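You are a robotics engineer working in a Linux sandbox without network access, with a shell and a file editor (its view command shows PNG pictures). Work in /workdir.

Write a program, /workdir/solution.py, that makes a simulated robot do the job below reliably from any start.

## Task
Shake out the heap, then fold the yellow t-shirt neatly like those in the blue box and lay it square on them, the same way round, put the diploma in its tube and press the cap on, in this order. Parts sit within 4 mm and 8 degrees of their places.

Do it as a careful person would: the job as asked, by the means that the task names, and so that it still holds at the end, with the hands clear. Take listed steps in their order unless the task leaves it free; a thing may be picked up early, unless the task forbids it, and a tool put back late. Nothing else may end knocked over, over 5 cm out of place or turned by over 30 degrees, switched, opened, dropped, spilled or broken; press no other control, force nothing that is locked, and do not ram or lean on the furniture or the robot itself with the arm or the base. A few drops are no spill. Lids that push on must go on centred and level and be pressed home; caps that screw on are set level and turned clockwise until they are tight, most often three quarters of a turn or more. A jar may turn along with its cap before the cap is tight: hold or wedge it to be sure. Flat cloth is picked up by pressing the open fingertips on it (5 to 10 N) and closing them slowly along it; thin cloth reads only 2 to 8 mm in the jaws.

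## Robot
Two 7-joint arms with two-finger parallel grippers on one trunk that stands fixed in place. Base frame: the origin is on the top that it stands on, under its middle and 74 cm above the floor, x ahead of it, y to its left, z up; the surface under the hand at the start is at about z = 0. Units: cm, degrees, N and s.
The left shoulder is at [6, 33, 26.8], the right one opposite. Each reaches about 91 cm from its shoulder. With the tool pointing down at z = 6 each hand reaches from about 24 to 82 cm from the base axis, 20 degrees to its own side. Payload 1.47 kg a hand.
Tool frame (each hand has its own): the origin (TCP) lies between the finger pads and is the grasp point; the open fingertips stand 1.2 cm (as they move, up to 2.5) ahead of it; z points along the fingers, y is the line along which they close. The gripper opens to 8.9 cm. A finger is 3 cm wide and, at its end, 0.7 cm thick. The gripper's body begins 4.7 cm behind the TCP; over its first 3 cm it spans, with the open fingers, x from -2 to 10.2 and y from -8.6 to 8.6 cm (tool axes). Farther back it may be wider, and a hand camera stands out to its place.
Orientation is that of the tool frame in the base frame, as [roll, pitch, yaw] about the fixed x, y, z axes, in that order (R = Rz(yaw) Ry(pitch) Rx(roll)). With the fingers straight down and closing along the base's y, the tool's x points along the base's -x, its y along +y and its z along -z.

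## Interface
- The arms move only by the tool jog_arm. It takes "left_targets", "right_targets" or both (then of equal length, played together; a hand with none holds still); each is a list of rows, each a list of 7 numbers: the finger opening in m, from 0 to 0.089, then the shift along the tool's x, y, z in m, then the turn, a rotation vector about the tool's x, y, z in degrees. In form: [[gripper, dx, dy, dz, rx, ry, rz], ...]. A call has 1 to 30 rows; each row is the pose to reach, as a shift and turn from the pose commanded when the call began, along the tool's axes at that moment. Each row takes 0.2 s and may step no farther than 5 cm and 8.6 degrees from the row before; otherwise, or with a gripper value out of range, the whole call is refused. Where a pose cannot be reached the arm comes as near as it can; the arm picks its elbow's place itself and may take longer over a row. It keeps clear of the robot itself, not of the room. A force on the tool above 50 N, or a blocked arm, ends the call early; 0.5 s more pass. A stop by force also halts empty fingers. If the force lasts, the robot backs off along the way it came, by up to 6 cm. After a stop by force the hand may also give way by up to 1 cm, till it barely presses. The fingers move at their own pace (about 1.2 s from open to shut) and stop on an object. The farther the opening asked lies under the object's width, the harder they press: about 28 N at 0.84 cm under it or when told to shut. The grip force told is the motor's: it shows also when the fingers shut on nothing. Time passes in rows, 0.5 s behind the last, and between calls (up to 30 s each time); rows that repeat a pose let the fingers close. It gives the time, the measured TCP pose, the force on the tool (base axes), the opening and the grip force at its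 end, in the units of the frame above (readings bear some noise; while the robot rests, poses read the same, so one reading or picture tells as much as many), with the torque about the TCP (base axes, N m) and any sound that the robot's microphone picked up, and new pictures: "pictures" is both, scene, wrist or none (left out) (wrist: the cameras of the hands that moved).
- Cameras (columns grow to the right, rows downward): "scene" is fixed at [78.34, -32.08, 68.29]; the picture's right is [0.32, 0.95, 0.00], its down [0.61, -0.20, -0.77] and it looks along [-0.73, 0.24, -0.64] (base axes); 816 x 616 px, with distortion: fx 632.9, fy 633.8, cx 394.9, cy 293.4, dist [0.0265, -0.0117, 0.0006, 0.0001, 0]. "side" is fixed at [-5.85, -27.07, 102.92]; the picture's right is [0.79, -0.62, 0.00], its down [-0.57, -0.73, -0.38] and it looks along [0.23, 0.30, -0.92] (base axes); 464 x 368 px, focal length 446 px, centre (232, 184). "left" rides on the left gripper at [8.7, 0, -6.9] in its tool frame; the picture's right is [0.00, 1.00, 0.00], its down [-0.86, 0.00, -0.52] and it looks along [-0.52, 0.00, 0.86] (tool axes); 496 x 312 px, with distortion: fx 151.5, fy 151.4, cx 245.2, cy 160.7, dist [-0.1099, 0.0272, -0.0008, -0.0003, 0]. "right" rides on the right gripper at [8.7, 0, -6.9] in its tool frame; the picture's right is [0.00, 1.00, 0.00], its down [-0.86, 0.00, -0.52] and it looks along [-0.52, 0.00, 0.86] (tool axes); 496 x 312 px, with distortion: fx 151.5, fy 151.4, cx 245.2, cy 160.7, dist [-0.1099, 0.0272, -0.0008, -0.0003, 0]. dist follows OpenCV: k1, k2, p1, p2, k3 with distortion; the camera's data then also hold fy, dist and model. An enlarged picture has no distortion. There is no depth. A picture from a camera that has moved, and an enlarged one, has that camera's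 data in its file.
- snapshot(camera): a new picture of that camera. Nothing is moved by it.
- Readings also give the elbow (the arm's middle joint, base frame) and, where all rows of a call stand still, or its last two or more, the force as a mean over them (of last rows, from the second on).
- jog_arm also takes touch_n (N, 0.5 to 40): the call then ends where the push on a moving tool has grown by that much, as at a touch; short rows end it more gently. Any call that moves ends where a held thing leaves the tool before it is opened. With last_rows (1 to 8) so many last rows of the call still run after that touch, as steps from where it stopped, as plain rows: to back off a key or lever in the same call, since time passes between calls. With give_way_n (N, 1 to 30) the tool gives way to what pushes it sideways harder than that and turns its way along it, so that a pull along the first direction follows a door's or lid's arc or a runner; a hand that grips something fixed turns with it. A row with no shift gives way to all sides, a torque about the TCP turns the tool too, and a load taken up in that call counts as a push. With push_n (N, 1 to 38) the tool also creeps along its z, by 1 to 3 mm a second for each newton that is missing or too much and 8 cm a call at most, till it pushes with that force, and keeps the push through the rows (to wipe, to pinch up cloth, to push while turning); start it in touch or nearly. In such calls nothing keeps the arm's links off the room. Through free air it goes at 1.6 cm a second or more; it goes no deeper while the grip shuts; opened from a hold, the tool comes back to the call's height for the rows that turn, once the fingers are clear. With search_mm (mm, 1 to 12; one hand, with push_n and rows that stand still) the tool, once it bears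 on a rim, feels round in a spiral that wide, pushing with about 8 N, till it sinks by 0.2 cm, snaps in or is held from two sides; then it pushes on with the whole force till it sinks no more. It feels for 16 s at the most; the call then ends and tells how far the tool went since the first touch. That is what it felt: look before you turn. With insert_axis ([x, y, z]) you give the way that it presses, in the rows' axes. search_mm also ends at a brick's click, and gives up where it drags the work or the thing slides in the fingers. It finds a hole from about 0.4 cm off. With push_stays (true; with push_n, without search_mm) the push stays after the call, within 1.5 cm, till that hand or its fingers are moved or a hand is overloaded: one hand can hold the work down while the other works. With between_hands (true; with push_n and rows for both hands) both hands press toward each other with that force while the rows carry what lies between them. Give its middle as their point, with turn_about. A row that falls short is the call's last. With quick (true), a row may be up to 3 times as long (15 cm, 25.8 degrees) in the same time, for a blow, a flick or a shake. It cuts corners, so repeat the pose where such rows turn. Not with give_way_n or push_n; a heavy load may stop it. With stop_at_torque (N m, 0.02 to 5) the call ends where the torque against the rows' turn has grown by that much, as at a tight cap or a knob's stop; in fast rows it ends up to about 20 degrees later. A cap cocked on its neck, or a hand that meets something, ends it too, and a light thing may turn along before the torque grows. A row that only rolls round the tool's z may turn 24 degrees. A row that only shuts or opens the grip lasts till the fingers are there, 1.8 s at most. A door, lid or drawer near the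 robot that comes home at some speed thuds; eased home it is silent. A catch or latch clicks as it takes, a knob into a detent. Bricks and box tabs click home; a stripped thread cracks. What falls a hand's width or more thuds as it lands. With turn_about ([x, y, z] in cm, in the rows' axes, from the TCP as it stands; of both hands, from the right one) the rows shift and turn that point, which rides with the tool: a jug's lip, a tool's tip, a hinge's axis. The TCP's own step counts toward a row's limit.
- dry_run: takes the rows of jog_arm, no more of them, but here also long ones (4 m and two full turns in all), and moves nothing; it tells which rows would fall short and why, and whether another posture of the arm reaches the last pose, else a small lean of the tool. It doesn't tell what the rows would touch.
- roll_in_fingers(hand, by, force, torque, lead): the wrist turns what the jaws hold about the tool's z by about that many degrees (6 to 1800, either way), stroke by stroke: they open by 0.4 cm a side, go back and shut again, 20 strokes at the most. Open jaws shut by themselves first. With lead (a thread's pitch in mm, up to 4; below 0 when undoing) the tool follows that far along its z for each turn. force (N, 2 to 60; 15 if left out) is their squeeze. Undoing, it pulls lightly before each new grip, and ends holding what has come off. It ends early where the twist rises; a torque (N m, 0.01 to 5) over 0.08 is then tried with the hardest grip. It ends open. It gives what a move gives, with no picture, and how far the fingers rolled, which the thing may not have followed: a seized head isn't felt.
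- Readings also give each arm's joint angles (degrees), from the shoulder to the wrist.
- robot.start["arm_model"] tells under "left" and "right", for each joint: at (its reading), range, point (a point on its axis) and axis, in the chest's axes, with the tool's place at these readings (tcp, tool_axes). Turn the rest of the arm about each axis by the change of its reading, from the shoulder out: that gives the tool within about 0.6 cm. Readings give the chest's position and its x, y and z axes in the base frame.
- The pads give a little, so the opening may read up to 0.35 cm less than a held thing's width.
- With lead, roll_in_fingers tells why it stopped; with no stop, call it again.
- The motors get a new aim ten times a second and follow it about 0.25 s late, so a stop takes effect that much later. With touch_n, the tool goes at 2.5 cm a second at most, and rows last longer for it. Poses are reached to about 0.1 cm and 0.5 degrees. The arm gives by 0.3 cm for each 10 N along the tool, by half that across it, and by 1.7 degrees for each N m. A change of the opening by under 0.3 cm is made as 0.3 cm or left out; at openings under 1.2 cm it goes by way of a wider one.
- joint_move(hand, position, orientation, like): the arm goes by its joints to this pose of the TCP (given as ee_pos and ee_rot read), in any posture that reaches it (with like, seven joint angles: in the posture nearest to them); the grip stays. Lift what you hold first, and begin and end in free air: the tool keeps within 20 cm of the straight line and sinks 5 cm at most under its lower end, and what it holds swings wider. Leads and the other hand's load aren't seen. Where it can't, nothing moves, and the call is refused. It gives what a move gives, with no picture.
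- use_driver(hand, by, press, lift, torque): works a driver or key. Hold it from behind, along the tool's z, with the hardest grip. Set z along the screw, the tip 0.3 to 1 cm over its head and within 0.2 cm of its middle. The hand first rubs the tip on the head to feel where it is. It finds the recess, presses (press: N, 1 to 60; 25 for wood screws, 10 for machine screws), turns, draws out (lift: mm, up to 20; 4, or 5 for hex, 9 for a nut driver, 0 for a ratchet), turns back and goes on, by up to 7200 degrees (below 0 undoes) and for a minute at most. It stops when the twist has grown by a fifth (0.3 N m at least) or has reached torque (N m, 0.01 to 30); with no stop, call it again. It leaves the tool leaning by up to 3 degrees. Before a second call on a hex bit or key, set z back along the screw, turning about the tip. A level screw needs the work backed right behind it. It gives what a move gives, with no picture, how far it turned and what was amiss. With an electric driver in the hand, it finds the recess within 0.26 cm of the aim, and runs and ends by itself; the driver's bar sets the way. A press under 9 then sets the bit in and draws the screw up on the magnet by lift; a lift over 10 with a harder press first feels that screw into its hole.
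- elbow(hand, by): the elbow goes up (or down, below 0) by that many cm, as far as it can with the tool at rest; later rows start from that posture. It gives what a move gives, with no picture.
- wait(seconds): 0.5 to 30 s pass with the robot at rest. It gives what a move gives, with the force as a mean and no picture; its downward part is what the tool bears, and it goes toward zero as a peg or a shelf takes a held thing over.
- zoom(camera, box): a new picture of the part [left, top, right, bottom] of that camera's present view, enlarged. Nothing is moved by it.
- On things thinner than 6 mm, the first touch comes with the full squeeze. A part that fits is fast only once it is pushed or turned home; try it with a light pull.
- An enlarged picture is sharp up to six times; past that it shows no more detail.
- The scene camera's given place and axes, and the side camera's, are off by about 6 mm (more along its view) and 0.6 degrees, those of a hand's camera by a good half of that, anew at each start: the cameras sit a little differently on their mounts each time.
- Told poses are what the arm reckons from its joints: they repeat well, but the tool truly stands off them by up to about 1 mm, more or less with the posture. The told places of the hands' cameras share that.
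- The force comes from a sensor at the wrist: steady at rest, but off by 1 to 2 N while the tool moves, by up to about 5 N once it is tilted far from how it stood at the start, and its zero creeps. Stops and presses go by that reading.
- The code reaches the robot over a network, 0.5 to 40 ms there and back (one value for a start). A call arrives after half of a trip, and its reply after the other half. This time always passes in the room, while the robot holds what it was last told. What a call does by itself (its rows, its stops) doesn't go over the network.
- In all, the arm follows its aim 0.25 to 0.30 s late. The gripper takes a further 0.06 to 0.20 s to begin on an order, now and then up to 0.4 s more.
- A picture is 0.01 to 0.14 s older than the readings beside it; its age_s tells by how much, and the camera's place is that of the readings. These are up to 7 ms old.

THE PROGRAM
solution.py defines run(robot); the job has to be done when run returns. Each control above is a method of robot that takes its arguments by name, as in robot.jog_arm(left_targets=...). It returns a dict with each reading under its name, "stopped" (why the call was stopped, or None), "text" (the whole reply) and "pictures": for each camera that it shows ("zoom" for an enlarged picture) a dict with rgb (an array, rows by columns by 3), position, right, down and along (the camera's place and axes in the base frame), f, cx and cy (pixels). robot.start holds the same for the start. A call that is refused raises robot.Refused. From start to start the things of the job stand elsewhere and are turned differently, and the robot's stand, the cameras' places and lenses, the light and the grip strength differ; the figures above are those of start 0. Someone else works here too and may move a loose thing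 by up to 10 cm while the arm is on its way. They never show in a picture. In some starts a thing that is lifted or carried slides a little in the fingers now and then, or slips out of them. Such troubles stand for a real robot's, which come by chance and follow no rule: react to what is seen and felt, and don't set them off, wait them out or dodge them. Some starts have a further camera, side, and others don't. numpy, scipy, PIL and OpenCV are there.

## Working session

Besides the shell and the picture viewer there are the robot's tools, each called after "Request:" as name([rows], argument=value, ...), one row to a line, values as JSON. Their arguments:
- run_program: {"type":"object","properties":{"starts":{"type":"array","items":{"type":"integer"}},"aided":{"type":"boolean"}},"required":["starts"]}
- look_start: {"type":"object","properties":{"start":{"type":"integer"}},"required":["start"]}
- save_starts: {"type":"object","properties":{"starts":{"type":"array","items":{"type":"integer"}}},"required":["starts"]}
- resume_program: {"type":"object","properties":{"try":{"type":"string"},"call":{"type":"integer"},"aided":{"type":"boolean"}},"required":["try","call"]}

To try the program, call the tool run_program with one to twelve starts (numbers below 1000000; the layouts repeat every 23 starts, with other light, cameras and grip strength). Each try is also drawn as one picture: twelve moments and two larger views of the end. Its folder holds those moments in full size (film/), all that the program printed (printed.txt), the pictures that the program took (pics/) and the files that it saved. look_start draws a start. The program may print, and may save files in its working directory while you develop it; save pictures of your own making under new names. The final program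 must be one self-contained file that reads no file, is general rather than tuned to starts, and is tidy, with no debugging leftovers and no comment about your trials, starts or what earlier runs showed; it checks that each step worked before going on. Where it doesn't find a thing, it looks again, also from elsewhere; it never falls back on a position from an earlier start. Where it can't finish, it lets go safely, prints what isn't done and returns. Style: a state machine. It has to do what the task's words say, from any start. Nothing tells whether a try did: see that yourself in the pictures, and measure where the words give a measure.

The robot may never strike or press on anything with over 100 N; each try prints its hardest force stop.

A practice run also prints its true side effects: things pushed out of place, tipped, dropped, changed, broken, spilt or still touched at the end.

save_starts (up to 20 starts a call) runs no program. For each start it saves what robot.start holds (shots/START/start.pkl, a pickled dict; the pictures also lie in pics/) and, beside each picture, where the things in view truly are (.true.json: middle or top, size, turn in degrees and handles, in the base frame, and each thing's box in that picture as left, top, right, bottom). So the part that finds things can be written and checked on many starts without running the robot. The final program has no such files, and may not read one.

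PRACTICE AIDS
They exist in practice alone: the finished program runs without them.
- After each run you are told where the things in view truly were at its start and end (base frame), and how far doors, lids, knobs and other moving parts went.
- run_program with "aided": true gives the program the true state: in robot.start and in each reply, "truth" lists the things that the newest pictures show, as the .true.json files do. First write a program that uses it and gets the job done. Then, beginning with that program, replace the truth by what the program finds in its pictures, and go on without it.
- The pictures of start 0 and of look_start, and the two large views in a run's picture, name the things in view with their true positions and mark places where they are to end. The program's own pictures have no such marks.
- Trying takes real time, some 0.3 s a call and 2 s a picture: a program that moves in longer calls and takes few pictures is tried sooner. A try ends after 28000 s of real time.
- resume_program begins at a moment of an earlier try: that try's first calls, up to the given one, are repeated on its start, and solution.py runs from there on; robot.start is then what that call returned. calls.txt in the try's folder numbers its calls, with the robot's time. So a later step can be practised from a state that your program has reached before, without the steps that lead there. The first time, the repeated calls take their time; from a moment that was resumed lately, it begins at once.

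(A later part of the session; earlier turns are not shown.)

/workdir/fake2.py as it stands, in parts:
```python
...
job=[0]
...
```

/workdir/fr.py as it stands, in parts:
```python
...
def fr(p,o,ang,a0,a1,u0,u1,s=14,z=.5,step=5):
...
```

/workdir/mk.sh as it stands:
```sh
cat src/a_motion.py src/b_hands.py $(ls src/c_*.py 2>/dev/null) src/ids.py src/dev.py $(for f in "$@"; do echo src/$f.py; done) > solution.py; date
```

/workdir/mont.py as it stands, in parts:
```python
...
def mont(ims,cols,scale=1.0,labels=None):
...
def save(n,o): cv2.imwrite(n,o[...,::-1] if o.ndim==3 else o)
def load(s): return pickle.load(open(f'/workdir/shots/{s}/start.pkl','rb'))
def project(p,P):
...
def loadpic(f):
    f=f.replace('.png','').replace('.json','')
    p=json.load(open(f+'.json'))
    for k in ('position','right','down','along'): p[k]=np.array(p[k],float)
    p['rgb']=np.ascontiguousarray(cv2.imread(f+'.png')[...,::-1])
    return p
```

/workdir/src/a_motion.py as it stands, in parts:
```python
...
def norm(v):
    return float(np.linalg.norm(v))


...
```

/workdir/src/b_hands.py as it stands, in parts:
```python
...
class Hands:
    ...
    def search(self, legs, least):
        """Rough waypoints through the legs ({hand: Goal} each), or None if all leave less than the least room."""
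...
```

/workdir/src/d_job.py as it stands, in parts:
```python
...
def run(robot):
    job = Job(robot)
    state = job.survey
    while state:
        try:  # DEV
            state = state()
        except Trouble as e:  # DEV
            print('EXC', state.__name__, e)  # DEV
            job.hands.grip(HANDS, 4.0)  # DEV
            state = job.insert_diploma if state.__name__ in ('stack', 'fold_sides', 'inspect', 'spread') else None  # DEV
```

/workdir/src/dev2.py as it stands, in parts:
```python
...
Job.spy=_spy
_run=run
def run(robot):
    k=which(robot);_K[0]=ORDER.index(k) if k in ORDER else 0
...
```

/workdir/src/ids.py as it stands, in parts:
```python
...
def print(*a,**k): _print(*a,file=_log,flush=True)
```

```bash
cd /workdir && python - <<'F'
s=open('src/dev2.py').read()
s=s.replace("_run=run\n",'''def _keep(job,name):
    import pickle
    d={k:v for k,v in job.__dict__.items() if k not in('robot','hands','chart','mask','found')}
    d={k:(('F',v.origin,v.angle) if isinstance(v,Frame) else v) for k,v in d.items()}
    pickle.dump((d,{t.name:p for t,p in job.found.items()},job.hands.side,job.hands.opening),open(f"st_{job.hands.last['clock']:05.1f}_{name}.pkl",'wb'))
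    print('STATE',name)
_run=run
''')
open('src/dev2.py','w').write(s)
s=open('src/d_job.py').read()
s=s.replace("        try:  # DEV\n","        _keep(job, state.__name__)  # DEV\n        try:  # DEV\n")
open('src/d_job.py','w').write(s)
F
sh mk.sh d_job dev2; python fake2.py 0 | tail -3 | cut -c1-200
```

```text
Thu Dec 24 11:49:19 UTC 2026
   heard None
[190.1|20] put_cap_on r:[40.9,-9.8,14.0] [0,0,0] F[50,-5,-17,134,-2,51,35] w6.50   
[191.0|20] hover r:[40.9,-9.8,22.0] [0,0,0] F[50,-11,-16,125,-3,65,36] w6.50 <0 3.3>  
```

Request:
run_program(starts=[0,1,2,4,5,6,7,9,12,13,15,16], aided=true)

```text
start 0: the program ran to its end; ended at 249 s after 130 calls; force stops 0; side effects: none; picture: runs/014_start0/film.png
truly, at the start (base frame, cm): yellow t-shirt middle [17.8, -11.0, 3.2], its own corners (two of the hem, then the upper outer ends) [[9.9, -11.5, 0.2], [17.1, -10.6, 0.1], [22.7, -20.8, 0.1], [12.3, -3.3, 0.1]], the middle of its top edge [26.2, -13.2, 0.5], 20% lying open; rolled diploma middle [41.0, -18.4, 8.0], turned 0.0 degrees; gold tube cap middle [41.0, -26.9, 1.6], turned 0.0 degrees; blue diploma tube middle [41.0, -9.9, 8.5], turned 0.0 degrees; diploma board middle [41.0, -17.9, 2.3], turned 0.0 degrees
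truly, at the end (base frame, cm): yellow t-shirt middle [-23.2, -12.4, 6.1], its own corners (two of the hem, then the upper outer ends) [[-37.1, -13.2, 3.3], [-16.4, -4.1, 5.0], [-22.0, -8.0, 6.7], [-31.6, -6.8, 4.7]], the middle of its top edge [-24.3, 0.0, 5.3], 33% lying open; rolled diploma middle [41.2, -10.1, 8.4], turned 0.0 degrees; gold tube cap middle [41.1, -9.9, 16.1], turned 0.0 degrees; blue diploma tube middle [41.1, -9.9, 8.5], turned 0.0 degrees; diploma board middle [41.0, -17.9, 2.3], turned 0.0 degrees; tea towel middle [34.2, 29.2, 2.6], its own corners [[36.4, 26.7, 0.2], [31.9, 42.9, 0.0], [39.7, 35.1, 1.0], [39.0, 15.2, 0.1]], 17% lying open

start 1: the program ran to its end; ended at 255 s after 135 calls; force stops 0; side effects: none; picture: runs/014_start1/film.png
truly, at the start (base frame, cm): yellow t-shirt middle [17.2, -12.8, 3.2], its own corners (two of the hem, then the upper outer ends) [[25.1, -12.4, 0.2], [17.9, -13.3, 0.1], [12.2, -3.0, 0.1], [22.7, -20.5, 0.1]], the middle of its top edge [8.8, -10.6, 0.5], 20% lying open; rolled diploma middle [41.0, -18.4, 8.0], turned 0.0 degrees; gold tube cap middle [41.0, -26.9, 1.6], turned 0.0 degrees; blue diploma tube middle [41.0, -9.9, 8.5], turned 0.0 degrees; diploma board middle [41.0, -17.9, 2.3], turned 0.0 degrees
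truly, at the end (base frame, cm): yellow t-shirt middle [-24.3, -13.5, 6.5], its own corners (two of the hem, then the upper outer ends) [[-30.7, -10.2, 6.3], [-25.3, -6.5, 5.7], [-27.4, -11.8, 6.4], [-28.2, -7.0, 5.3]], the middle of its top edge [-26.6, -1.7, 4.7], 26% lying open; rolled diploma middle [41.0, -9.9, 8.4], turned 0.0 degrees; gold tube cap middle [41.1, -9.9, 16.1], turned 0.0 degrees; blue diploma tube middle [41.1, -9.9, 8.5], turned 0.0 degrees; diploma board middle [41.0, -17.9, 2.3], turned 0.0 degrees; tea towel middle [34.2, 29.2, 2.6], its own corners [[36.4, 26.7, 0.2], [31.9, 42.9, 0.0], [39.7, 35.0, 1.0], [39.0, 15.2, 0.1]], 17% lying open

start 2: the program ran to its end; ended at 229 s after 113 calls; force stops 0; side effects: none; picture: runs/014_start2/film.png
truly, at the start (base frame, cm): yellow t-shirt middle [17.2, -12.8, 3.2], its own corners (two of the hem, then the upper outer ends) [[25.1, -12.4, 0.2], [17.9, -13.3, 0.1], [12.2, -3.0, 0.1], [22.7, -20.5, 0.1]], the middle of its top edge [8.8, -10.6, 0.5], 20% lying open; rolled diploma middle [41.0, -18.4, 8.0], turned 0.0 degrees; gold tube cap middle [41.0, -26.9, 1.6], turned 0.0 degrees; blue diploma tube middle [41.0, -9.9, 8.5], turned 0.0 degrees; diploma board middle [41.0, -17.9, 2.3], turned 0.0 degrees
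truly, at the end (base frame, cm): yellow t-shirt middle [-24.5, -17.0, 6.2], its own corners (two of the hem, then the upper outer ends) [[-37.3, -10.4, 6.4], [-23.1, -5.3, 5.9], [-27.0, -12.5, 6.9], [-26.3, -14.4, 5.6]], the middle of its top edge [-26.9, -7.2, 4.8], 28% lying open; rolled diploma middle [40.9, -18.5, 8.0], turned 12.0 degrees; gold tube cap middle [41.0, -26.9, 1.6], turned 0.0 degrees; blue diploma tube middle [41.0, -9.9, 8.5], turned 0.0 degrees; diploma board middle [41.0, -17.9, 2.3], turned 0.0 degrees; tea towel middle [34.2, 29.2, 2.6], its own corners [[36.4, 26.7, 0.2], [31.9, 42.9, 0.0], [39.6, 35.1, 1.2], [39.0, 15.2, 0.1]], 17% lying open

start 4: the program ran to its end; ended at 257 s after 131 calls; force stops 0; side effects: none; picture: runs/014_start4/film.png
truly, at the start (base frame, cm): yellow t-shirt middle [17.8, -11.0, 3.2], its own corners (two of the hem, then the upper outer ends) [[9.9, -11.5, 0.2], [17.1, -10.6, 0.1], [22.7, -20.8, 0.1], [12.3, -3.3, 0.1]], the middle of its top edge [26.2, -13.2, 0.5], 20% lying open; rolled diploma middle [41.0, -18.4, 8.0], turned 0.0 degrees; gold tube cap middle [41.0, -26.9, 1.6], turned 0.0 degrees; blue diploma tube middle [41.0, -9.9, 8.5], turned 0.0 degrees; diploma board middle [41.0, -17.9, 2.3], turned 0.0 degrees
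truly, at the end (base frame, cm): yellow t-shirt middle [-22.8, -15.0, 6.2], its own corners (two of the hem, then the upper outer ends) [[-33.8, -15.6, 5.2], [-16.6, -9.5, 4.7], [-25.6, -5.2, 4.7], [-25.1, -8.8, 5.5]], the middle of its top edge [-26.6, -5.2, 4.7], 29% lying open; rolled diploma middle [41.1, -9.9, 8.4], turned 0.0 degrees; gold tube cap middle [41.0, -9.9, 16.1], turned 0.0 degrees; blue diploma tube middle [41.0, -9.9, 8.5], turned 0.0 degrees; diploma board middle [41.0, -17.9, 2.3], turned 0.0 degrees; tea towel middle [34.2, 29.2, 2.6], its own corners [[36.4, 26.7, 0.2], [31.9, 42.9, 0.0], [39.6, 35.1, 1.2], [39.0, 15.2, 0.1]], 17% lying open

start 5: the program ran to its end; ended at 208 s after 109 calls; force stops 0; side effects: none; picture: runs/014_start5/film.png
truly, at the start (base frame, cm): yellow t-shirt middle [17.8, -11.0, 3.2], its own corners (two of the hem, then the upper outer ends) [[9.9, -11.5, 0.2], [17.1, -10.6, 0.1], [22.7, -20.8, 0.1], [12.3, -3.3, 0.1]], the middle of its top edge [26.2, -13.2, 0.5], 20% lying open; rolled diploma middle [41.0, -18.4, 8.0], turned 0.0 degrees; gold tube cap middle [41.0, -26.9, 1.6], turned 0.0 degrees; blue diploma tube middle [41.0, -9.9, 8.5], turned 0.0 degrees; diploma board middle [41.0, -17.9, 2.3], turned 0.0 degrees
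truly, at the end (base frame, cm): yellow t-shirt middle [21.2, -1.3, 1.0], its own corners (two of the hem, then the upper outer ends) [[6.5, -12.9, 0.2], [27.0, -21.3, 1.0], [22.8, 7.7, 0.1], [25.9, 7.5, 1.8]], the middle of its top edge [28.9, 16.0, 0.2], 51% lying open; rolled diploma middle [41.1, -9.8, 8.4], turned 2.0 degrees; gold tube cap middle [44.9, -24.8, 1.6], turned 48.0 degrees; blue diploma tube middle [41.0, -9.9, 8.5], turned 2.0 degrees; diploma board middle [41.0, -17.9, 2.3], turned 0.0 degrees; tea towel middle [34.2, 29.2, 2.5], its own corners [[36.4, 26.7, 0.2], [31.9, 42.9, 0.0], [39.8, 34.9, 0.9], [39.0, 15.2, 0.1]], 17% lying open

start 6: the program ran to its end; ended at 265 s after 131 calls; force stops 0; side effects: none; picture: runs/014_start6/film.png
truly, at the start (base frame, cm): yellow t-shirt middle [17.2, -12.8, 3.2], its own corners (two of the hem, then the upper outer ends) [[25.1, -12.4, 0.2], [17.9, -13.3, 0.1], [12.2, -3.0, 0.1], [22.7, -20.5, 0.1]], the middle of its top edge [8.8, -10.6, 0.5], 20% lying open; rolled diploma middle [41.0, -18.4, 8.0], turned 0.0 degrees; gold tube cap middle [41.0, -26.9, 1.6], turned 0.0 degrees; blue diploma tube middle [41.0, -9.9, 8.5], turned 0.0 degrees; diploma board middle [41.0, -17.9, 2.3], turned 0.0 degrees
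truly, at the end (base frame, cm): yellow t-shirt middle [-27.1, -16.9, 6.6], its own corners (two of the hem, then the upper outer ends) [[-35.3, -10.0, 5.2], [-19.0, -15.5, 6.2], [-27.8, -9.2, 5.3], [-26.3, -8.3, 4.7]], the middle of its top edge [-24.1, -6.5, 5.6], 26% lying open; rolled diploma middle [41.1, -9.8, 8.4], turned 0.0 degrees; gold tube cap middle [41.0, -9.9, 16.1], turned 0.0 degrees; blue diploma tube middle [41.0, -9.9, 8.5], turned 0.0 degrees; diploma board middle [41.0, -17.9, 2.3], turned 0.0 degrees; tea towel middle [34.2, 29.2, 2.6], its own corners [[36.4, 26.7, 0.2], [31.9, 42.9, 0.0], [39.7, 35.1, 1.2], [39.0, 15.2, 0.1]], 17% lying open

start 7: the program ran to its end; ended at 286 s after 135 calls; force stops 0; side effects: none; picture: runs/014_start7/film.png
truly, at the start (base frame, cm): yellow t-shirt middle [17.8, -11.0, 3.2], its own corners (two of the hem, then the upper outer ends) [[9.9, -11.5, 0.2], [17.1, -10.6, 0.1], [22.7, -20.8, 0.1], [12.3, -3.3, 0.1]], the middle of its top edge [26.2, -13.2, 0.5], 20% lying open; rolled diploma middle [41.0, -18.4, 8.0], turned 0.0 degrees; gold tube cap middle [41.0, -26.9, 1.6], turned 0.0 degrees; blue diploma tube middle [41.0, -9.9, 8.5], turned 0.0 degrees; diploma board middle [41.0, -17.9, 2.3], turned 0.0 degrees
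truly, at the end (base frame, cm): yellow t-shirt middle [-24.2, -15.9, 6.3], its own corners (two of the hem, then the upper outer ends) [[-33.2, -11.0, 4.7], [-16.7, -14.1, 4.7], [-23.8, -10.0, 6.0], [-27.9, -9.5, 5.4]], the middle of its top edge [-24.4, -3.7, 4.7], 32% lying open; rolled diploma middle [40.9, -10.0, 8.4], turned 0.0 degrees; gold tube cap middle [41.0, -9.9, 16.1], turned 0.0 degrees; blue diploma tube middle [41.0, -9.9, 8.5], turned 0.0 degrees; diploma board middle [41.0, -17.9, 2.3], turned 0.0 degrees; tea towel middle [34.2, 29.2, 2.6], its own corners [[36.4, 26.7, 0.2], [31.9, 42.9, 0.0], [39.6, 35.1, 1.0], [39.1, 15.3, 0.1]], 17% lying open

start 9: the program ran to its end; ended at 243 s after 133 calls; force stops 0; side effects: none; picture: runs/014_start9/film.png
truly, at the start (base frame, cm): yellow t-shirt middle [17.2, -12.8, 3.2], its own corners (two of the hem, then the upper outer ends) [[25.1, -12.4, 0.2], [17.9, -13.3, 0.1], [12.2, -3.0, 0.1], [22.7, -20.5, 0.1]], the middle of its top edge [8.8, -10.6, 0.5], 20% lying open; rolled diploma middle [41.0, -18.4, 8.0], turned 0.0 degrees; gold tube cap middle [41.0, -26.9, 1.6], turned 0.0 degrees; blue diploma tube middle [41.0, -9.9, 8.5], turned 0.0 degrees; diploma board middle [41.0, -17.9, 2.3], turned 0.0 degrees; tea towel middle [34.2, 29.2, 2.6], its own corners [[36.4, 26.7, 0.2], [31.9, 42.9, 0.0], [39.6, 35.1, 1.2], [39.0, 15.2, 0.1]], 17% lying open
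truly, at the end (base frame, cm): yellow t-shirt middle [-22.5, -17.1, 6.4], its own corners (two of the hem, then the upper outer ends) [[-27.9, -11.2, 7.0], [-15.1, -12.0, 6.0], [-22.6, -13.8, 6.1], [-21.9, -8.8, 4.7]], the middle of its top edge [-16.5, -7.2, 5.1], 27% lying open; rolled diploma middle [41.0, -9.9, 8.4], turned 0.0 degrees; gold tube cap middle [37.6, -26.5, 1.6], turned -3.0 degrees; blue diploma tube middle [41.0, -9.9, 8.5], turned 1.0 degrees; diploma board middle [41.0, -17.9, 2.3], turned 0.0 degrees; tea towel middle [34.2, 29.2, 2.6], its own corners [[36.4, 26.7, 0.2], [31.9, 42.9, 0.0], [39.7, 35.0, 1.0], [39.0, 15.2, 0.1]], 17% lying open

start 12: the program ran to its end; ended at 244 s after 132 calls; force stops 0; side effects: none; picture: runs/014_start12/film.png
truly, at the start (base frame, cm): yellow t-shirt middle [17.2, -12.8, 3.2], its own corners (two of the hem, then the upper outer ends) [[25.1, -12.4, 0.2], [17.9, -13.3, 0.1], [12.2, -3.0, 0.1], [22.7, -20.5, 0.1]], the middle of its top edge [8.8, -10.6, 0.5], 20% lying open; rolled diploma middle [41.0, -18.4, 8.0], turned 0.0 degrees; gold tube cap middle [41.0, -26.9, 1.6], turned 0.0 degrees; blue diploma tube middle [41.0, -9.9, 8.5], turned 0.0 degrees; diploma board middle [41.0, -17.9, 2.3], turned 0.0 degrees
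truly, at the end (base frame, cm): yellow t-shirt middle [-26.0, -19.8, 6.3], its own corners (two of the hem, then the upper outer ends) [[-32.2, -10.4, 4.8], [-19.5, -16.4, 5.4], [-24.2, -15.7, 5.8], [-26.5, -12.6, 4.8]], the middle of its top edge [-20.9, -8.5, 5.6], 27% lying open; rolled diploma middle [41.0, -9.8, 8.4], turned 0.0 degrees; gold tube cap middle [41.0, -10.0, 16.1], turned 0.0 degrees; blue diploma tube middle [41.0, -10.0, 8.5], turned 0.0 degrees; diploma board middle [41.0, -17.9, 2.3], turned 0.0 degrees; tea towel middle [34.2, 29.2, 2.6], its own corners [[36.4, 26.7, 0.2], [31.9, 42.9, 0.0], [39.6, 35.0, 0.9], [39.0, 15.1, 0.1]], 17% lying open

start 13: the program ran to its end; ended at 255 s after 131 calls; force stops 0; side effects: none; picture: runs/014_start13/film.png
truly, at the start (base frame, cm): yellow t-shirt middle [17.2, -12.8, 3.2], its own corners (two of the hem, then the upper outer ends) [[25.1, -12.4, 0.2], [17.9, -13.3, 0.1], [12.2, -3.0, 0.1], [22.7, -20.5, 0.1]], the middle of its top edge [8.8, -10.6, 0.5], 20% lying open; rolled diploma middle [41.0, -18.4, 8.0], turned 0.0 degrees; gold tube cap middle [41.0, -26.9, 1.6], turned 0.0 degrees; blue diploma tube middle [41.0, -9.9, 8.5], turned 0.0 degrees; diploma board middle [41.0, -17.9, 2.3], turned 0.0 degrees
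truly, at the end (base frame, cm): yellow t-shirt middle [-25.6, -16.5, 6.6], its own corners (two of the hem, then the upper outer ends) [[-34.0, -10.6, 5.8], [-22.6, -9.5, 5.5], [-24.7, -13.3, 8.5], [-27.6, -8.8, 4.7]], the middle of its top edge [-26.5, -3.7, 4.7], 25% lying open; rolled diploma middle [41.2, -10.0, 8.4], turned 0.0 degrees; gold tube cap middle [41.0, -9.9, 16.1], turned 0.0 degrees; blue diploma tube middle [41.0, -9.9, 8.5], turned 0.0 degrees; diploma board middle [41.0, -17.9, 2.3], turned 0.0 degrees; tea towel middle [34.2, 29.2, 2.6], its own corners [[36.4, 26.7, 0.2], [31.9, 42.9, 0.0], [39.6, 35.1, 1.2], [39.0, 15.2, 0.1]], 17% lying open

start 15: the program ran to its end; ended at 262 s after 132 calls; force stops 0; side effects: none; picture: runs/014_start15/film.png
truly, at the start (base frame, cm): yellow t-shirt middle [17.8, -11.0, 3.2], its own corners (two of the hem, then the upper outer ends) [[9.9, -11.5, 0.2], [17.1, -10.6, 0.1], [22.7, -20.8, 0.1], [12.3, -3.3, 0.1]], the middle of its top edge [26.2, -13.2, 0.5], 20% lying open; rolled diploma middle [41.0, -18.4, 8.0], turned 0.0 degrees; gold tube cap middle [41.0, -26.9, 1.6], turned 0.0 degrees; blue diploma tube middle [41.0, -9.9, 8.5], turned 0.0 degrees; diploma board middle [41.0, -17.9, 2.3], turned 0.0 degrees
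truly, at the end (base frame, cm): yellow t-shirt middle [-22.4, -16.2, 6.5], its own corners (two of the hem, then the upper outer ends) [[-35.8, -12.4, 2.7], [-17.7, -9.0, 6.2], [-23.0, -10.6, 6.4], [-22.5, -12.4, 7.1]], the middle of its top edge [-28.0, -7.0, 4.7], 28% lying open; rolled diploma middle [41.1, -9.9, 8.4], turned 0.0 degrees; gold tube cap middle [41.1, -10.0, 16.1], turned 0.0 degrees; blue diploma tube middle [41.1, -10.0, 8.5], turned 0.0 degrees; diploma board middle [41.0, -17.9, 2.3], turned 0.0 degrees; tea towel middle [34.2, 29.2, 2.6], its own corners [[36.4, 26.7, 0.2], [31.9, 42.9, 0.0], [39.6, 35.1, 1.2], [39.0, 15.2, 0.1]], 17% lying open

start 16: the program ran to its end; ended at 240 s after 130 calls; force stops 0; side effects: none; picture: runs/014_start16/film.png
truly, at the start (base frame, cm): yellow t-shirt middle [17.2, -12.8, 3.2], its own corners (two of the hem, then the upper outer ends) [[25.1, -12.4, 0.2], [17.9, -13.3, 0.1], [12.2, -3.0, 0.1], [22.7, -20.5, 0.1]], the middle of its top edge [8.8, -10.6, 0.5], 20% lying open; rolled diploma middle [41.0, -18.4, 8.0], turned 0.0 degrees; gold tube cap middle [41.0, -26.9, 1.6], turned 0.0 degrees; blue diploma tube middle [41.0, -9.9, 8.5], turned 0.0 degrees; diploma board middle [41.0, -17.9, 2.3], turned 0.0 degrees
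truly, at the end (base frame, cm): yellow t-shirt middle [-25.5, -17.7, 6.0], its own corners (two of the hem, then the upper outer ends) [[-33.6, -8.3, 4.5], [-17.8, -16.2, 6.1], [-22.1, -12.6, 6.5], [-27.3, -9.4, 4.7]], the middle of its top edge [-22.2, -5.3, 4.3], 33% lying open; rolled diploma middle [41.0, -10.0, 8.4], turned 0.0 degrees; gold tube cap middle [41.1, -9.9, 16.1], turned 0.0 degrees; blue diploma tube middle [41.1, -9.9, 8.5], turned 0.0 degrees; diploma board middle [41.0, -17.9, 2.3], turned 0.0 degrees; tea towel middle [34.2, 29.2, 2.5], its own corners [[36.4, 26.7, 0.2], [31.9, 42.9, 0.0], [39.7, 35.0, 0.8], [39.3, 15.4, 0.1]], 17% lying open
```

```bash
cd /workdir; cat > res.py <<'F'
# res.py run starts... : per start the debug charts and the last view of the pile in the pile's frame
import sys,glob,os,re,json
from mont import *
from fr import fr
run=sys.argv[1];ims=[];lab=[]
def pilepic(d,first=False):
    L=open(d+'/log.txt').read();m=re.search(r'site (.*)',L)[1].split();o=np.array([float(m[3]),float(m[4]),0]);a=float(m[5])
    z=[f for f in sorted(glob.glob(d+'/pics/*_zoom.png')) if json.load(open(f[:-4]+'.json'))['position'][0]<-8]
    return fr(loadpic(z[0 if first else -1]),o,a,-16,16,-16,16,10,6)
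if __name__=='__main__':
  for k in sys.argv[2:]:
    d=f'runs/{run}_start{k}';fs=sorted(glob.glob(d+'/dbg*'))[-4:]
    for f in fs: ims.append(cv2.imread(f)[...,::-1]);lab.append(k)
    for _ in range(4-len(fs)): ims.append(np.zeros((9,9,3),np.uint8));lab.append('')
    ims.append(pilepic(d));lab.append(k)
  save('v/a.png',mont([cv2.resize(i,(340,340),interpolation=cv2.INTER_AREA) for i in ims],5,1,lab))
F
cat fr.py | head -20; cat runs/014_start0/pics/*_zoom.json | head -c 300; echo; for k in 0 1 2 4 5 6 7 9 12 13 15 16; do d=runs/014_start$k; echo -n "$k: "; head -1 $d/log.txt | sed -E "s/'//g; s/\(1, 1, 1, 1, 0\)/F/; s/\(1, 1, 1, 1, 0.8[^)]*\)/S/; s/: /=/g; s/, / /g" | cut -c7- | tr '\n' ' '; grep -E "^\[.*\] pinch" $d/log.txt | grep -oE " w[0-9.]+" | awk '{v=substr($1,2)+0; if (v<1.5) printf "%s ", v}'; grep -E "EXC|  spin|RESULT" $d/log.txt | cut -c1-110| tr '\n' ' '; echo; done
```

```text
# ortho view in a frame: fr(pic, origin, angle, a0,a1,u0,u1,s,z)
from mont import *
def fr(p,o,ang,a0,a1,u0,u1,s=14,z=.5,step=5):
    up=np.array([np.cos(np.radians(ang)),np.sin(np.radians(ang)),0]);ac=np.array([up[1],-up[0],0])
    U,A=np.meshgrid(np.arange(u1,u0,-1/s),np.arange(a0,a1,1/s),indexing='ij')
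    P=np.r_[o[:2],z]+U[...,None]*up+A[...,None]*ac
    uv=project(p,P).astype(np.float32);im=cv2.remap(p['rgb'],uv[...,0],uv[...,1],cv2.INTER_CUBIC)
    for a in range(-50,50,step):
        for u in range(-50,50,step):
            cv2.drawMarker(im,(int((a-a0)*s),int((u1-u)*s)),(255,0,255),cv2.MARKER_CROSS,9 if a%10==0 and u%10==0 else 4)
    return im
{"position": [24.07, -3.89, 51.35], "right": [1.0, -0.0028, -0.0018], "down": [-0.0021, -0.959, 0.2833], "along": [-0.0025, -0.2833, -0.959], "f": 219.5, "cx": 248.6, "cy": 246.3, "age_s": 0.043}{"position": [32.57, -17.61, 44.63], "right": [0.3445, -0.9388, -0.0049], "down": [-0.927, -0.3409, 0.156
0: {angles=[93] shut=F square=0 opening=4 height=14.5 shift=0.5 excess=0.5 tilt=35 wipe=3 push=6 bite=5.5 drag=1 lean=8 roll=40} 0.61 0.44 0.48 0.61 0.4 0.32 0.48 0.44 0.61 0.63    spin 90    RESULT [-0.6 -0.3 -3.4 21.9 24. ] 
1: {angles=[93] shut=S square=1 opening=5.5 height=14.5 shift=0.5 excess=0.5 tilt=35 wipe=3 push=6 bite=7 drag=1 lean=20 roll=40} 0.39 0.47 0.66 0.47 0.43 0.43 0.7 0.39 0.74 0.9    spin -90    RESULT [-0.6  0.3  2.4 17.7 23.2] 
2: {angles=[86] shut=S square=1 opening=4 height=14.5 shift=0.5 excess=0.5 tilt=10 wipe=1 push=6 bite=7 drag=3 lean=8 roll=40} 0.32 0.52 0.44 0.52 0.44 0.44 0.44 0.4 0.72 0.6    spin -90    RESULT [-0.2  1.1 -0.5 20.1 23.5] EXC insert_diploma stopped in row 5 (right hand): the held thing left the tool; the commanded pose is now the  
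4: {angles=[93] shut=F square=0 opening=5.5 height=14.5 shift=0.5 excess=2 tilt=10 wipe=3 push=6 bite=5.5 drag=1 lean=20 roll=0} 0.27 0.31 0.41 0.44 0.41 0.65 0.44 0.75 0.65 0.75    spin 90    RESULT [  0.5   0.2 -89.1  21.   23.4] 
5: {angles=[66] shut=F square=1 opening=4 height=14.5 shift=0.5 excess=2 tilt=35 wipe=3 push=6 bite=5.5 drag=1 lean=8 roll=40} 0.24 0.4 0.55 0.59 0.35 0.44 0.48 0.73    spin 90 EXC fold_sides stopped in row 2 (left hand): the arm was blocked (upper arm on something outside); the command 
6: {angles=[86] shut=S square=1 opening=5.5 height=14.5 shift=0.5 excess=2 tilt=35 wipe=1 push=6 bite=7 drag=3 lean=20 roll=40} 0.45 0.48 0.64 0.4 0.4 0.72 0.4 0.4 0.45 0.45    spin -90    RESULT [-0.6 -0.3  1.  18.3 23.4] 
7: {angles=[66] shut=S square=0 opening=4 height=14.5 shift=0.5 excess=0.5 tilt=10 wipe=3 push=9 bite=7 drag=1 lean=8 roll=40} 0.49 0.49 0.36 0.49 0.52 0.43 0.49 0.43 0.52 0.65    spin 90    RESULT [-0.4  0.1 -0.1 21.6 24.2] 
9: {angles=[93] shut=F square=1 opening=5.5 height=14.5 shift=0.5 excess=0.5 tilt=10 wipe=3 push=9 bite=5.5 drag=1 lean=20 roll=0} 0.4 0.43 0.65 0.4 0.53 0.68 0.53 0.43 0.76 0.68    spin -90    RESULT [ 0.5 -0.9 -4.4 18.5 22.9] 
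12:  {angles=[93] shut=F square=1 opening=4 height=14.5 shift=0.5 excess=0.5 tilt=35 wipe=1 push=9 bite=5.5 drag=3 lean=8 roll=40} 0.35 0.48 0.45 0.35 0.32 0.32 0.32 0.45 0.67 0.72    spin -90    RESULT [-0.3 -0.8  1.3 18.9 23.4] 
13:  {angles=[86] shut=S square=0 opening=5.5 height=14.5 shift=0.5 excess=2 tilt=35 wipe=3 push=9 bite=7 drag=1 lean=20 roll=40} 0.29 0.44 0.44 0.36 0.44 0.68 0.72 0.4 0.72 0.92    spin -90    RESULT [-0.3  0.4  0.8 17.  23.8] 
15:  {angles=[93] shut=S square=1 opening=4 height=14.5 shift=0.5 excess=2 tilt=10 wipe=3 push=9 bite=7 drag=1 lean=8 roll=40} 0.28 0.44 0.4 0.44 0.36 0.44 0.44 0.48 0.72 0.72    spin 90    RESULT [-0.5 -0.  -1.8 21.  22.4] 
16:  {angles=[66] shut=F square=1 opening=5.5 height=14.5 shift=0.5 excess=2 tilt=10 wipe=1 push=9 bite=5.5 drag=3 lean=20 roll=0} 0.39 0.39 0.39 0.39 0.39 0.44 0.69 0.39 0.64 0.69    spin -90    RESULT [-0.7  0.3 -2.  21.1 24.3] 
```

```bash
cd /workdir && python - <<'F'
import sys
sys.argv=['x','014']
exec(open('res.py').read().split("if __name__")[0])
K=[0,1,2,4,6,7,9,12,13,15,16]
save('v/b.png',mont([cv2.resize(pilepic(f'runs/014_start{k}',f),(440,440)) for k,f in [(0,1)]+[(k,0) for k in K]],4,1,['pile']+[str(k) for k in K]))
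F
python res.py 014 0 1 4 6
```

```text
(no output)
```

View /workdir/v/b.png

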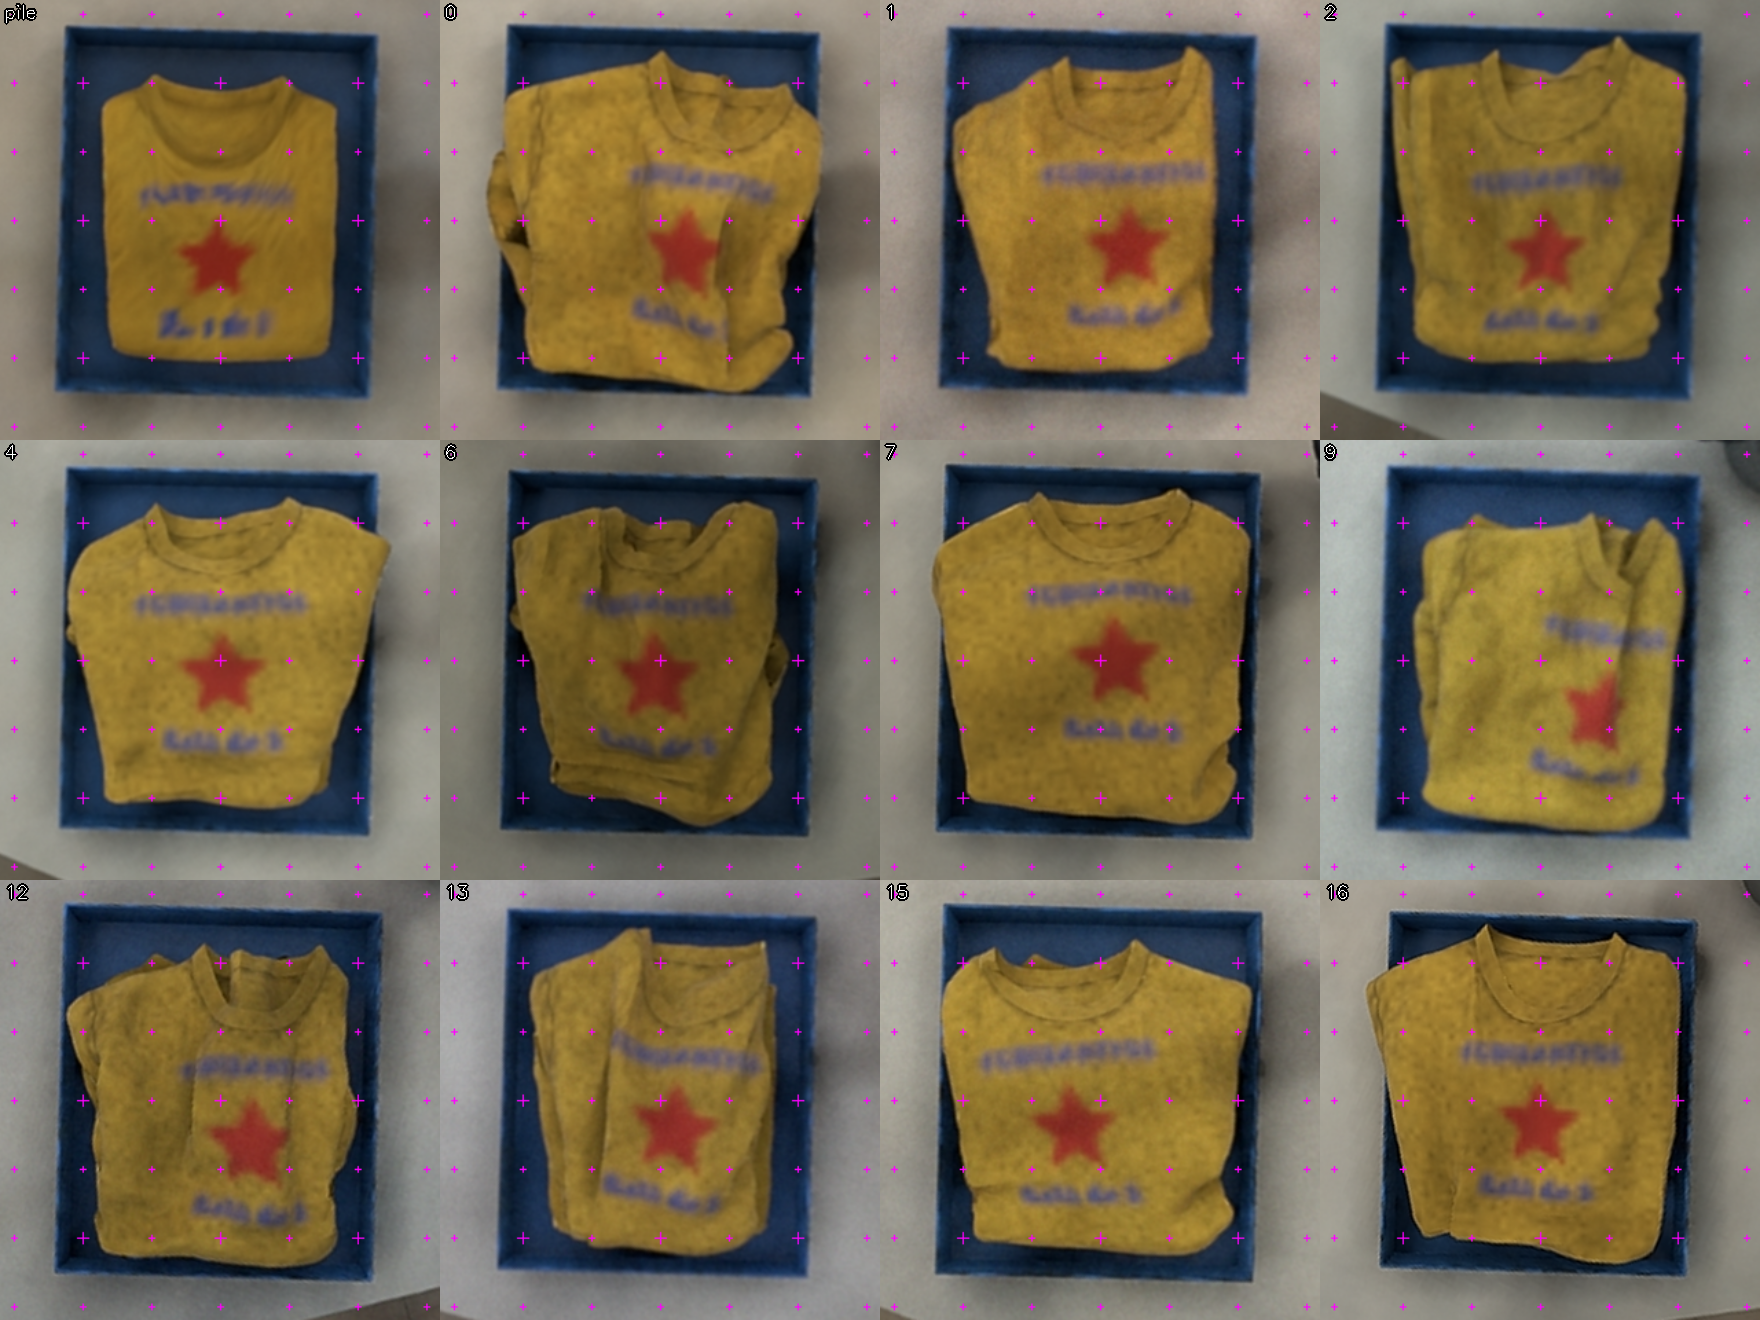

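View /workdir/v/a.png

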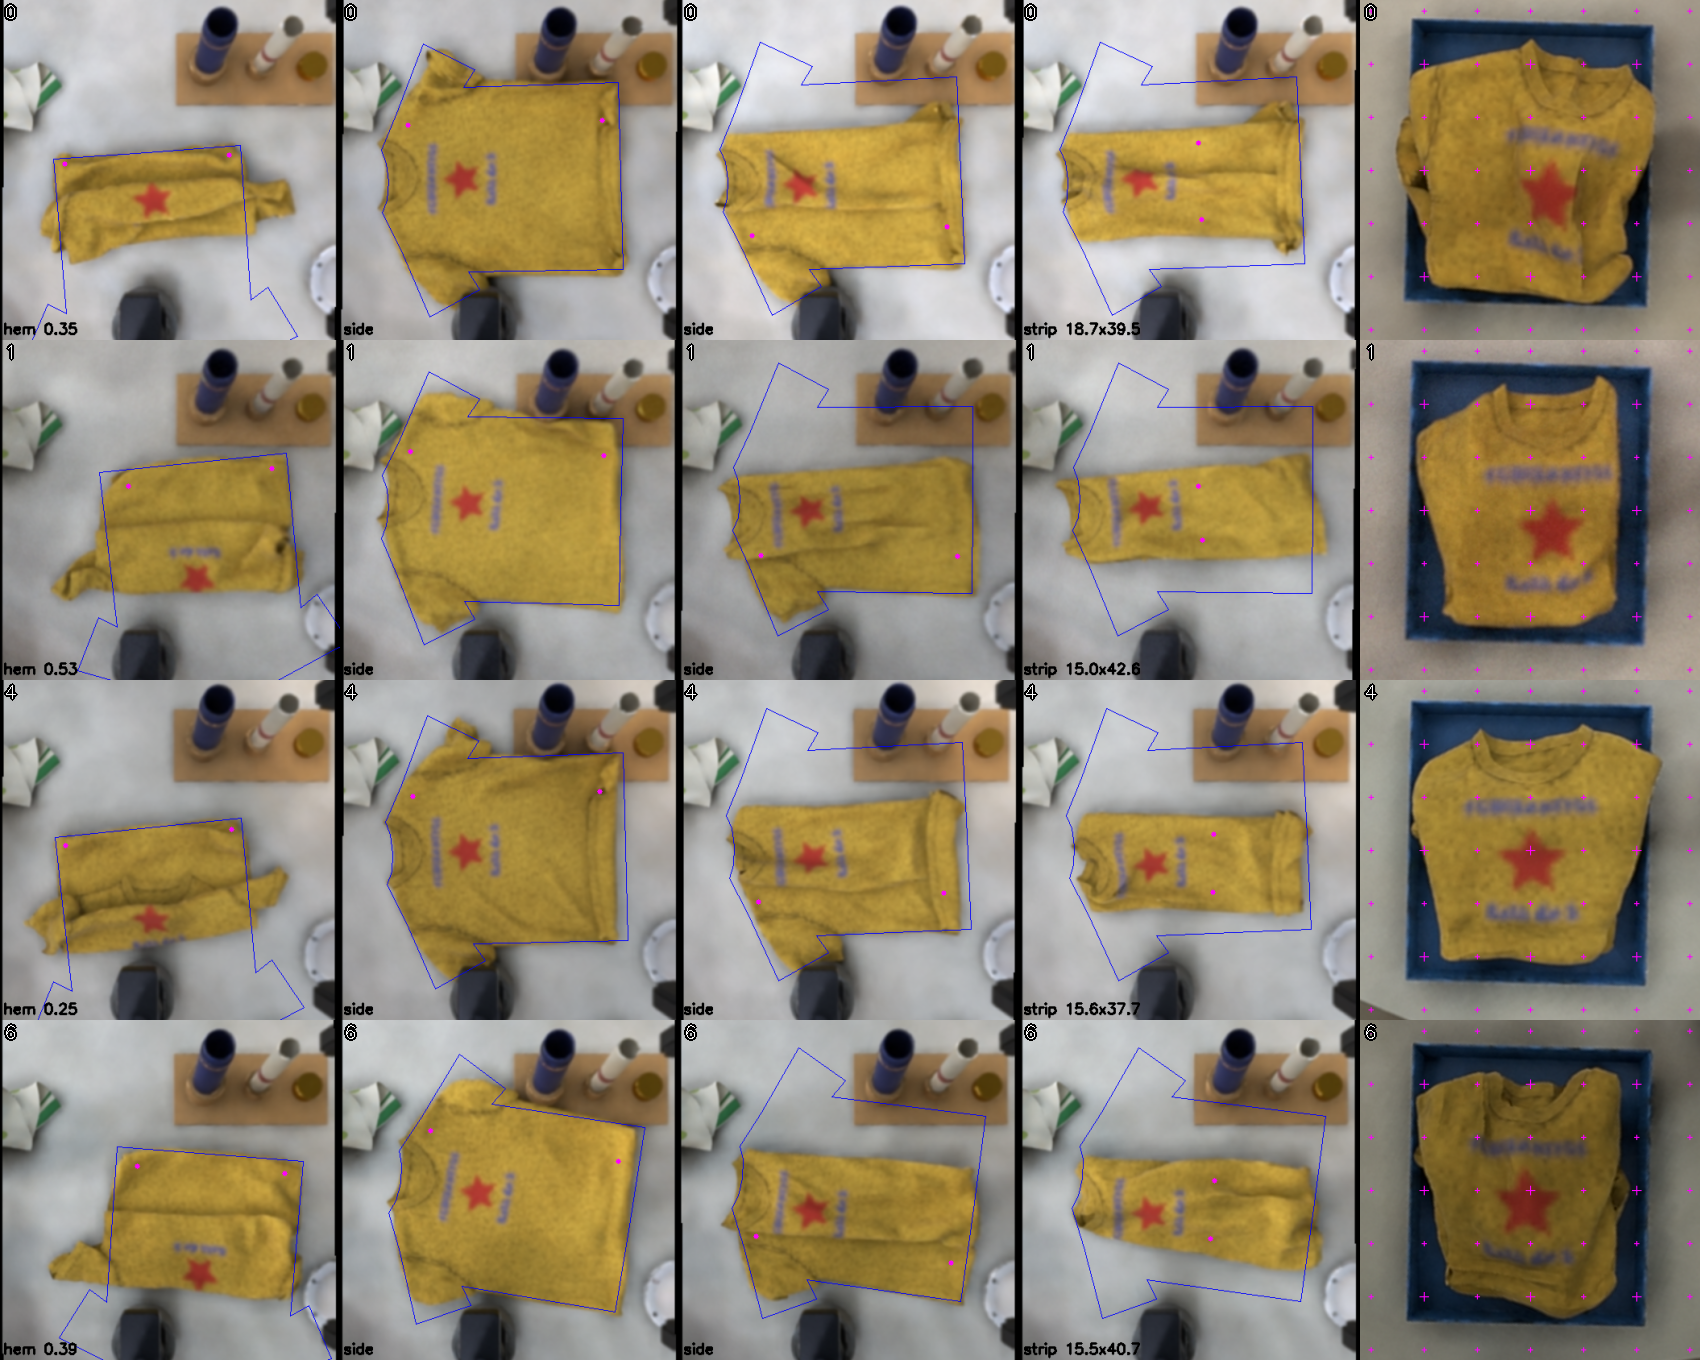

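```bash
cd /workdir && cat > crop.py <<'F'
# crop.py run cols 'start:index:x,y,z:halfsize' ...  (scene pictures around a point)
import sys,glob
from mont import *
run,cols=sys.argv[1],int(sys.argv[2]);ims=[];lab=[]
for a in sys.argv[3:]:
    ks,idx,P,h=a.split(':');P=np.array(eval(P),float)
    for k in ks.split(','):
      for i in idx.split(','):
        f=sorted(glob.glob(f'runs/{run}_start{k}/pics/*_scene.png'))[int(i)];p=loadpic(f);uv=project(p,P[None])[0];r=float(h)*p['f']/np.linalg.norm(P-p['position']);W=min(450,1800//cols)
        M=np.array([[W/2/r,0,W/2-uv[0]*W/2/r],[0,W/2/r,W/2-uv[1]*W/2/r]]);ims.append(cv2.convertScaleAbs(cv2.warpAffine(p['rgb'],M,(W,W),flags=cv2.INTER_CUBIC),alpha=1.3));lab.append(k+' '+f[-13:-10])
save('v/a.png',mont(ims,cols,1,lab))
F
python crop.py 014 5 '7,13,15,16,4:2:22,-2,6:24' '7,13,15,16,4:7:22,-4,14:17' 2>&1 | tail -1; ls runs/014_start7/pics | grep scene.png | tr '\n' ' '; python crop.py 014 5 '7,13,15,16,4:3:20,-2,6:24' '7,13,15,16,4:8:22,-4,14:17'
```

```text
000_scene.png 052_scene.png 056_scene.png 068_scene.png 072_scene.png 084_scene.png 087_scene.png 097_scene.png 100_scene.png 105_scene.png 108_scene.png 112_scene.png 
```

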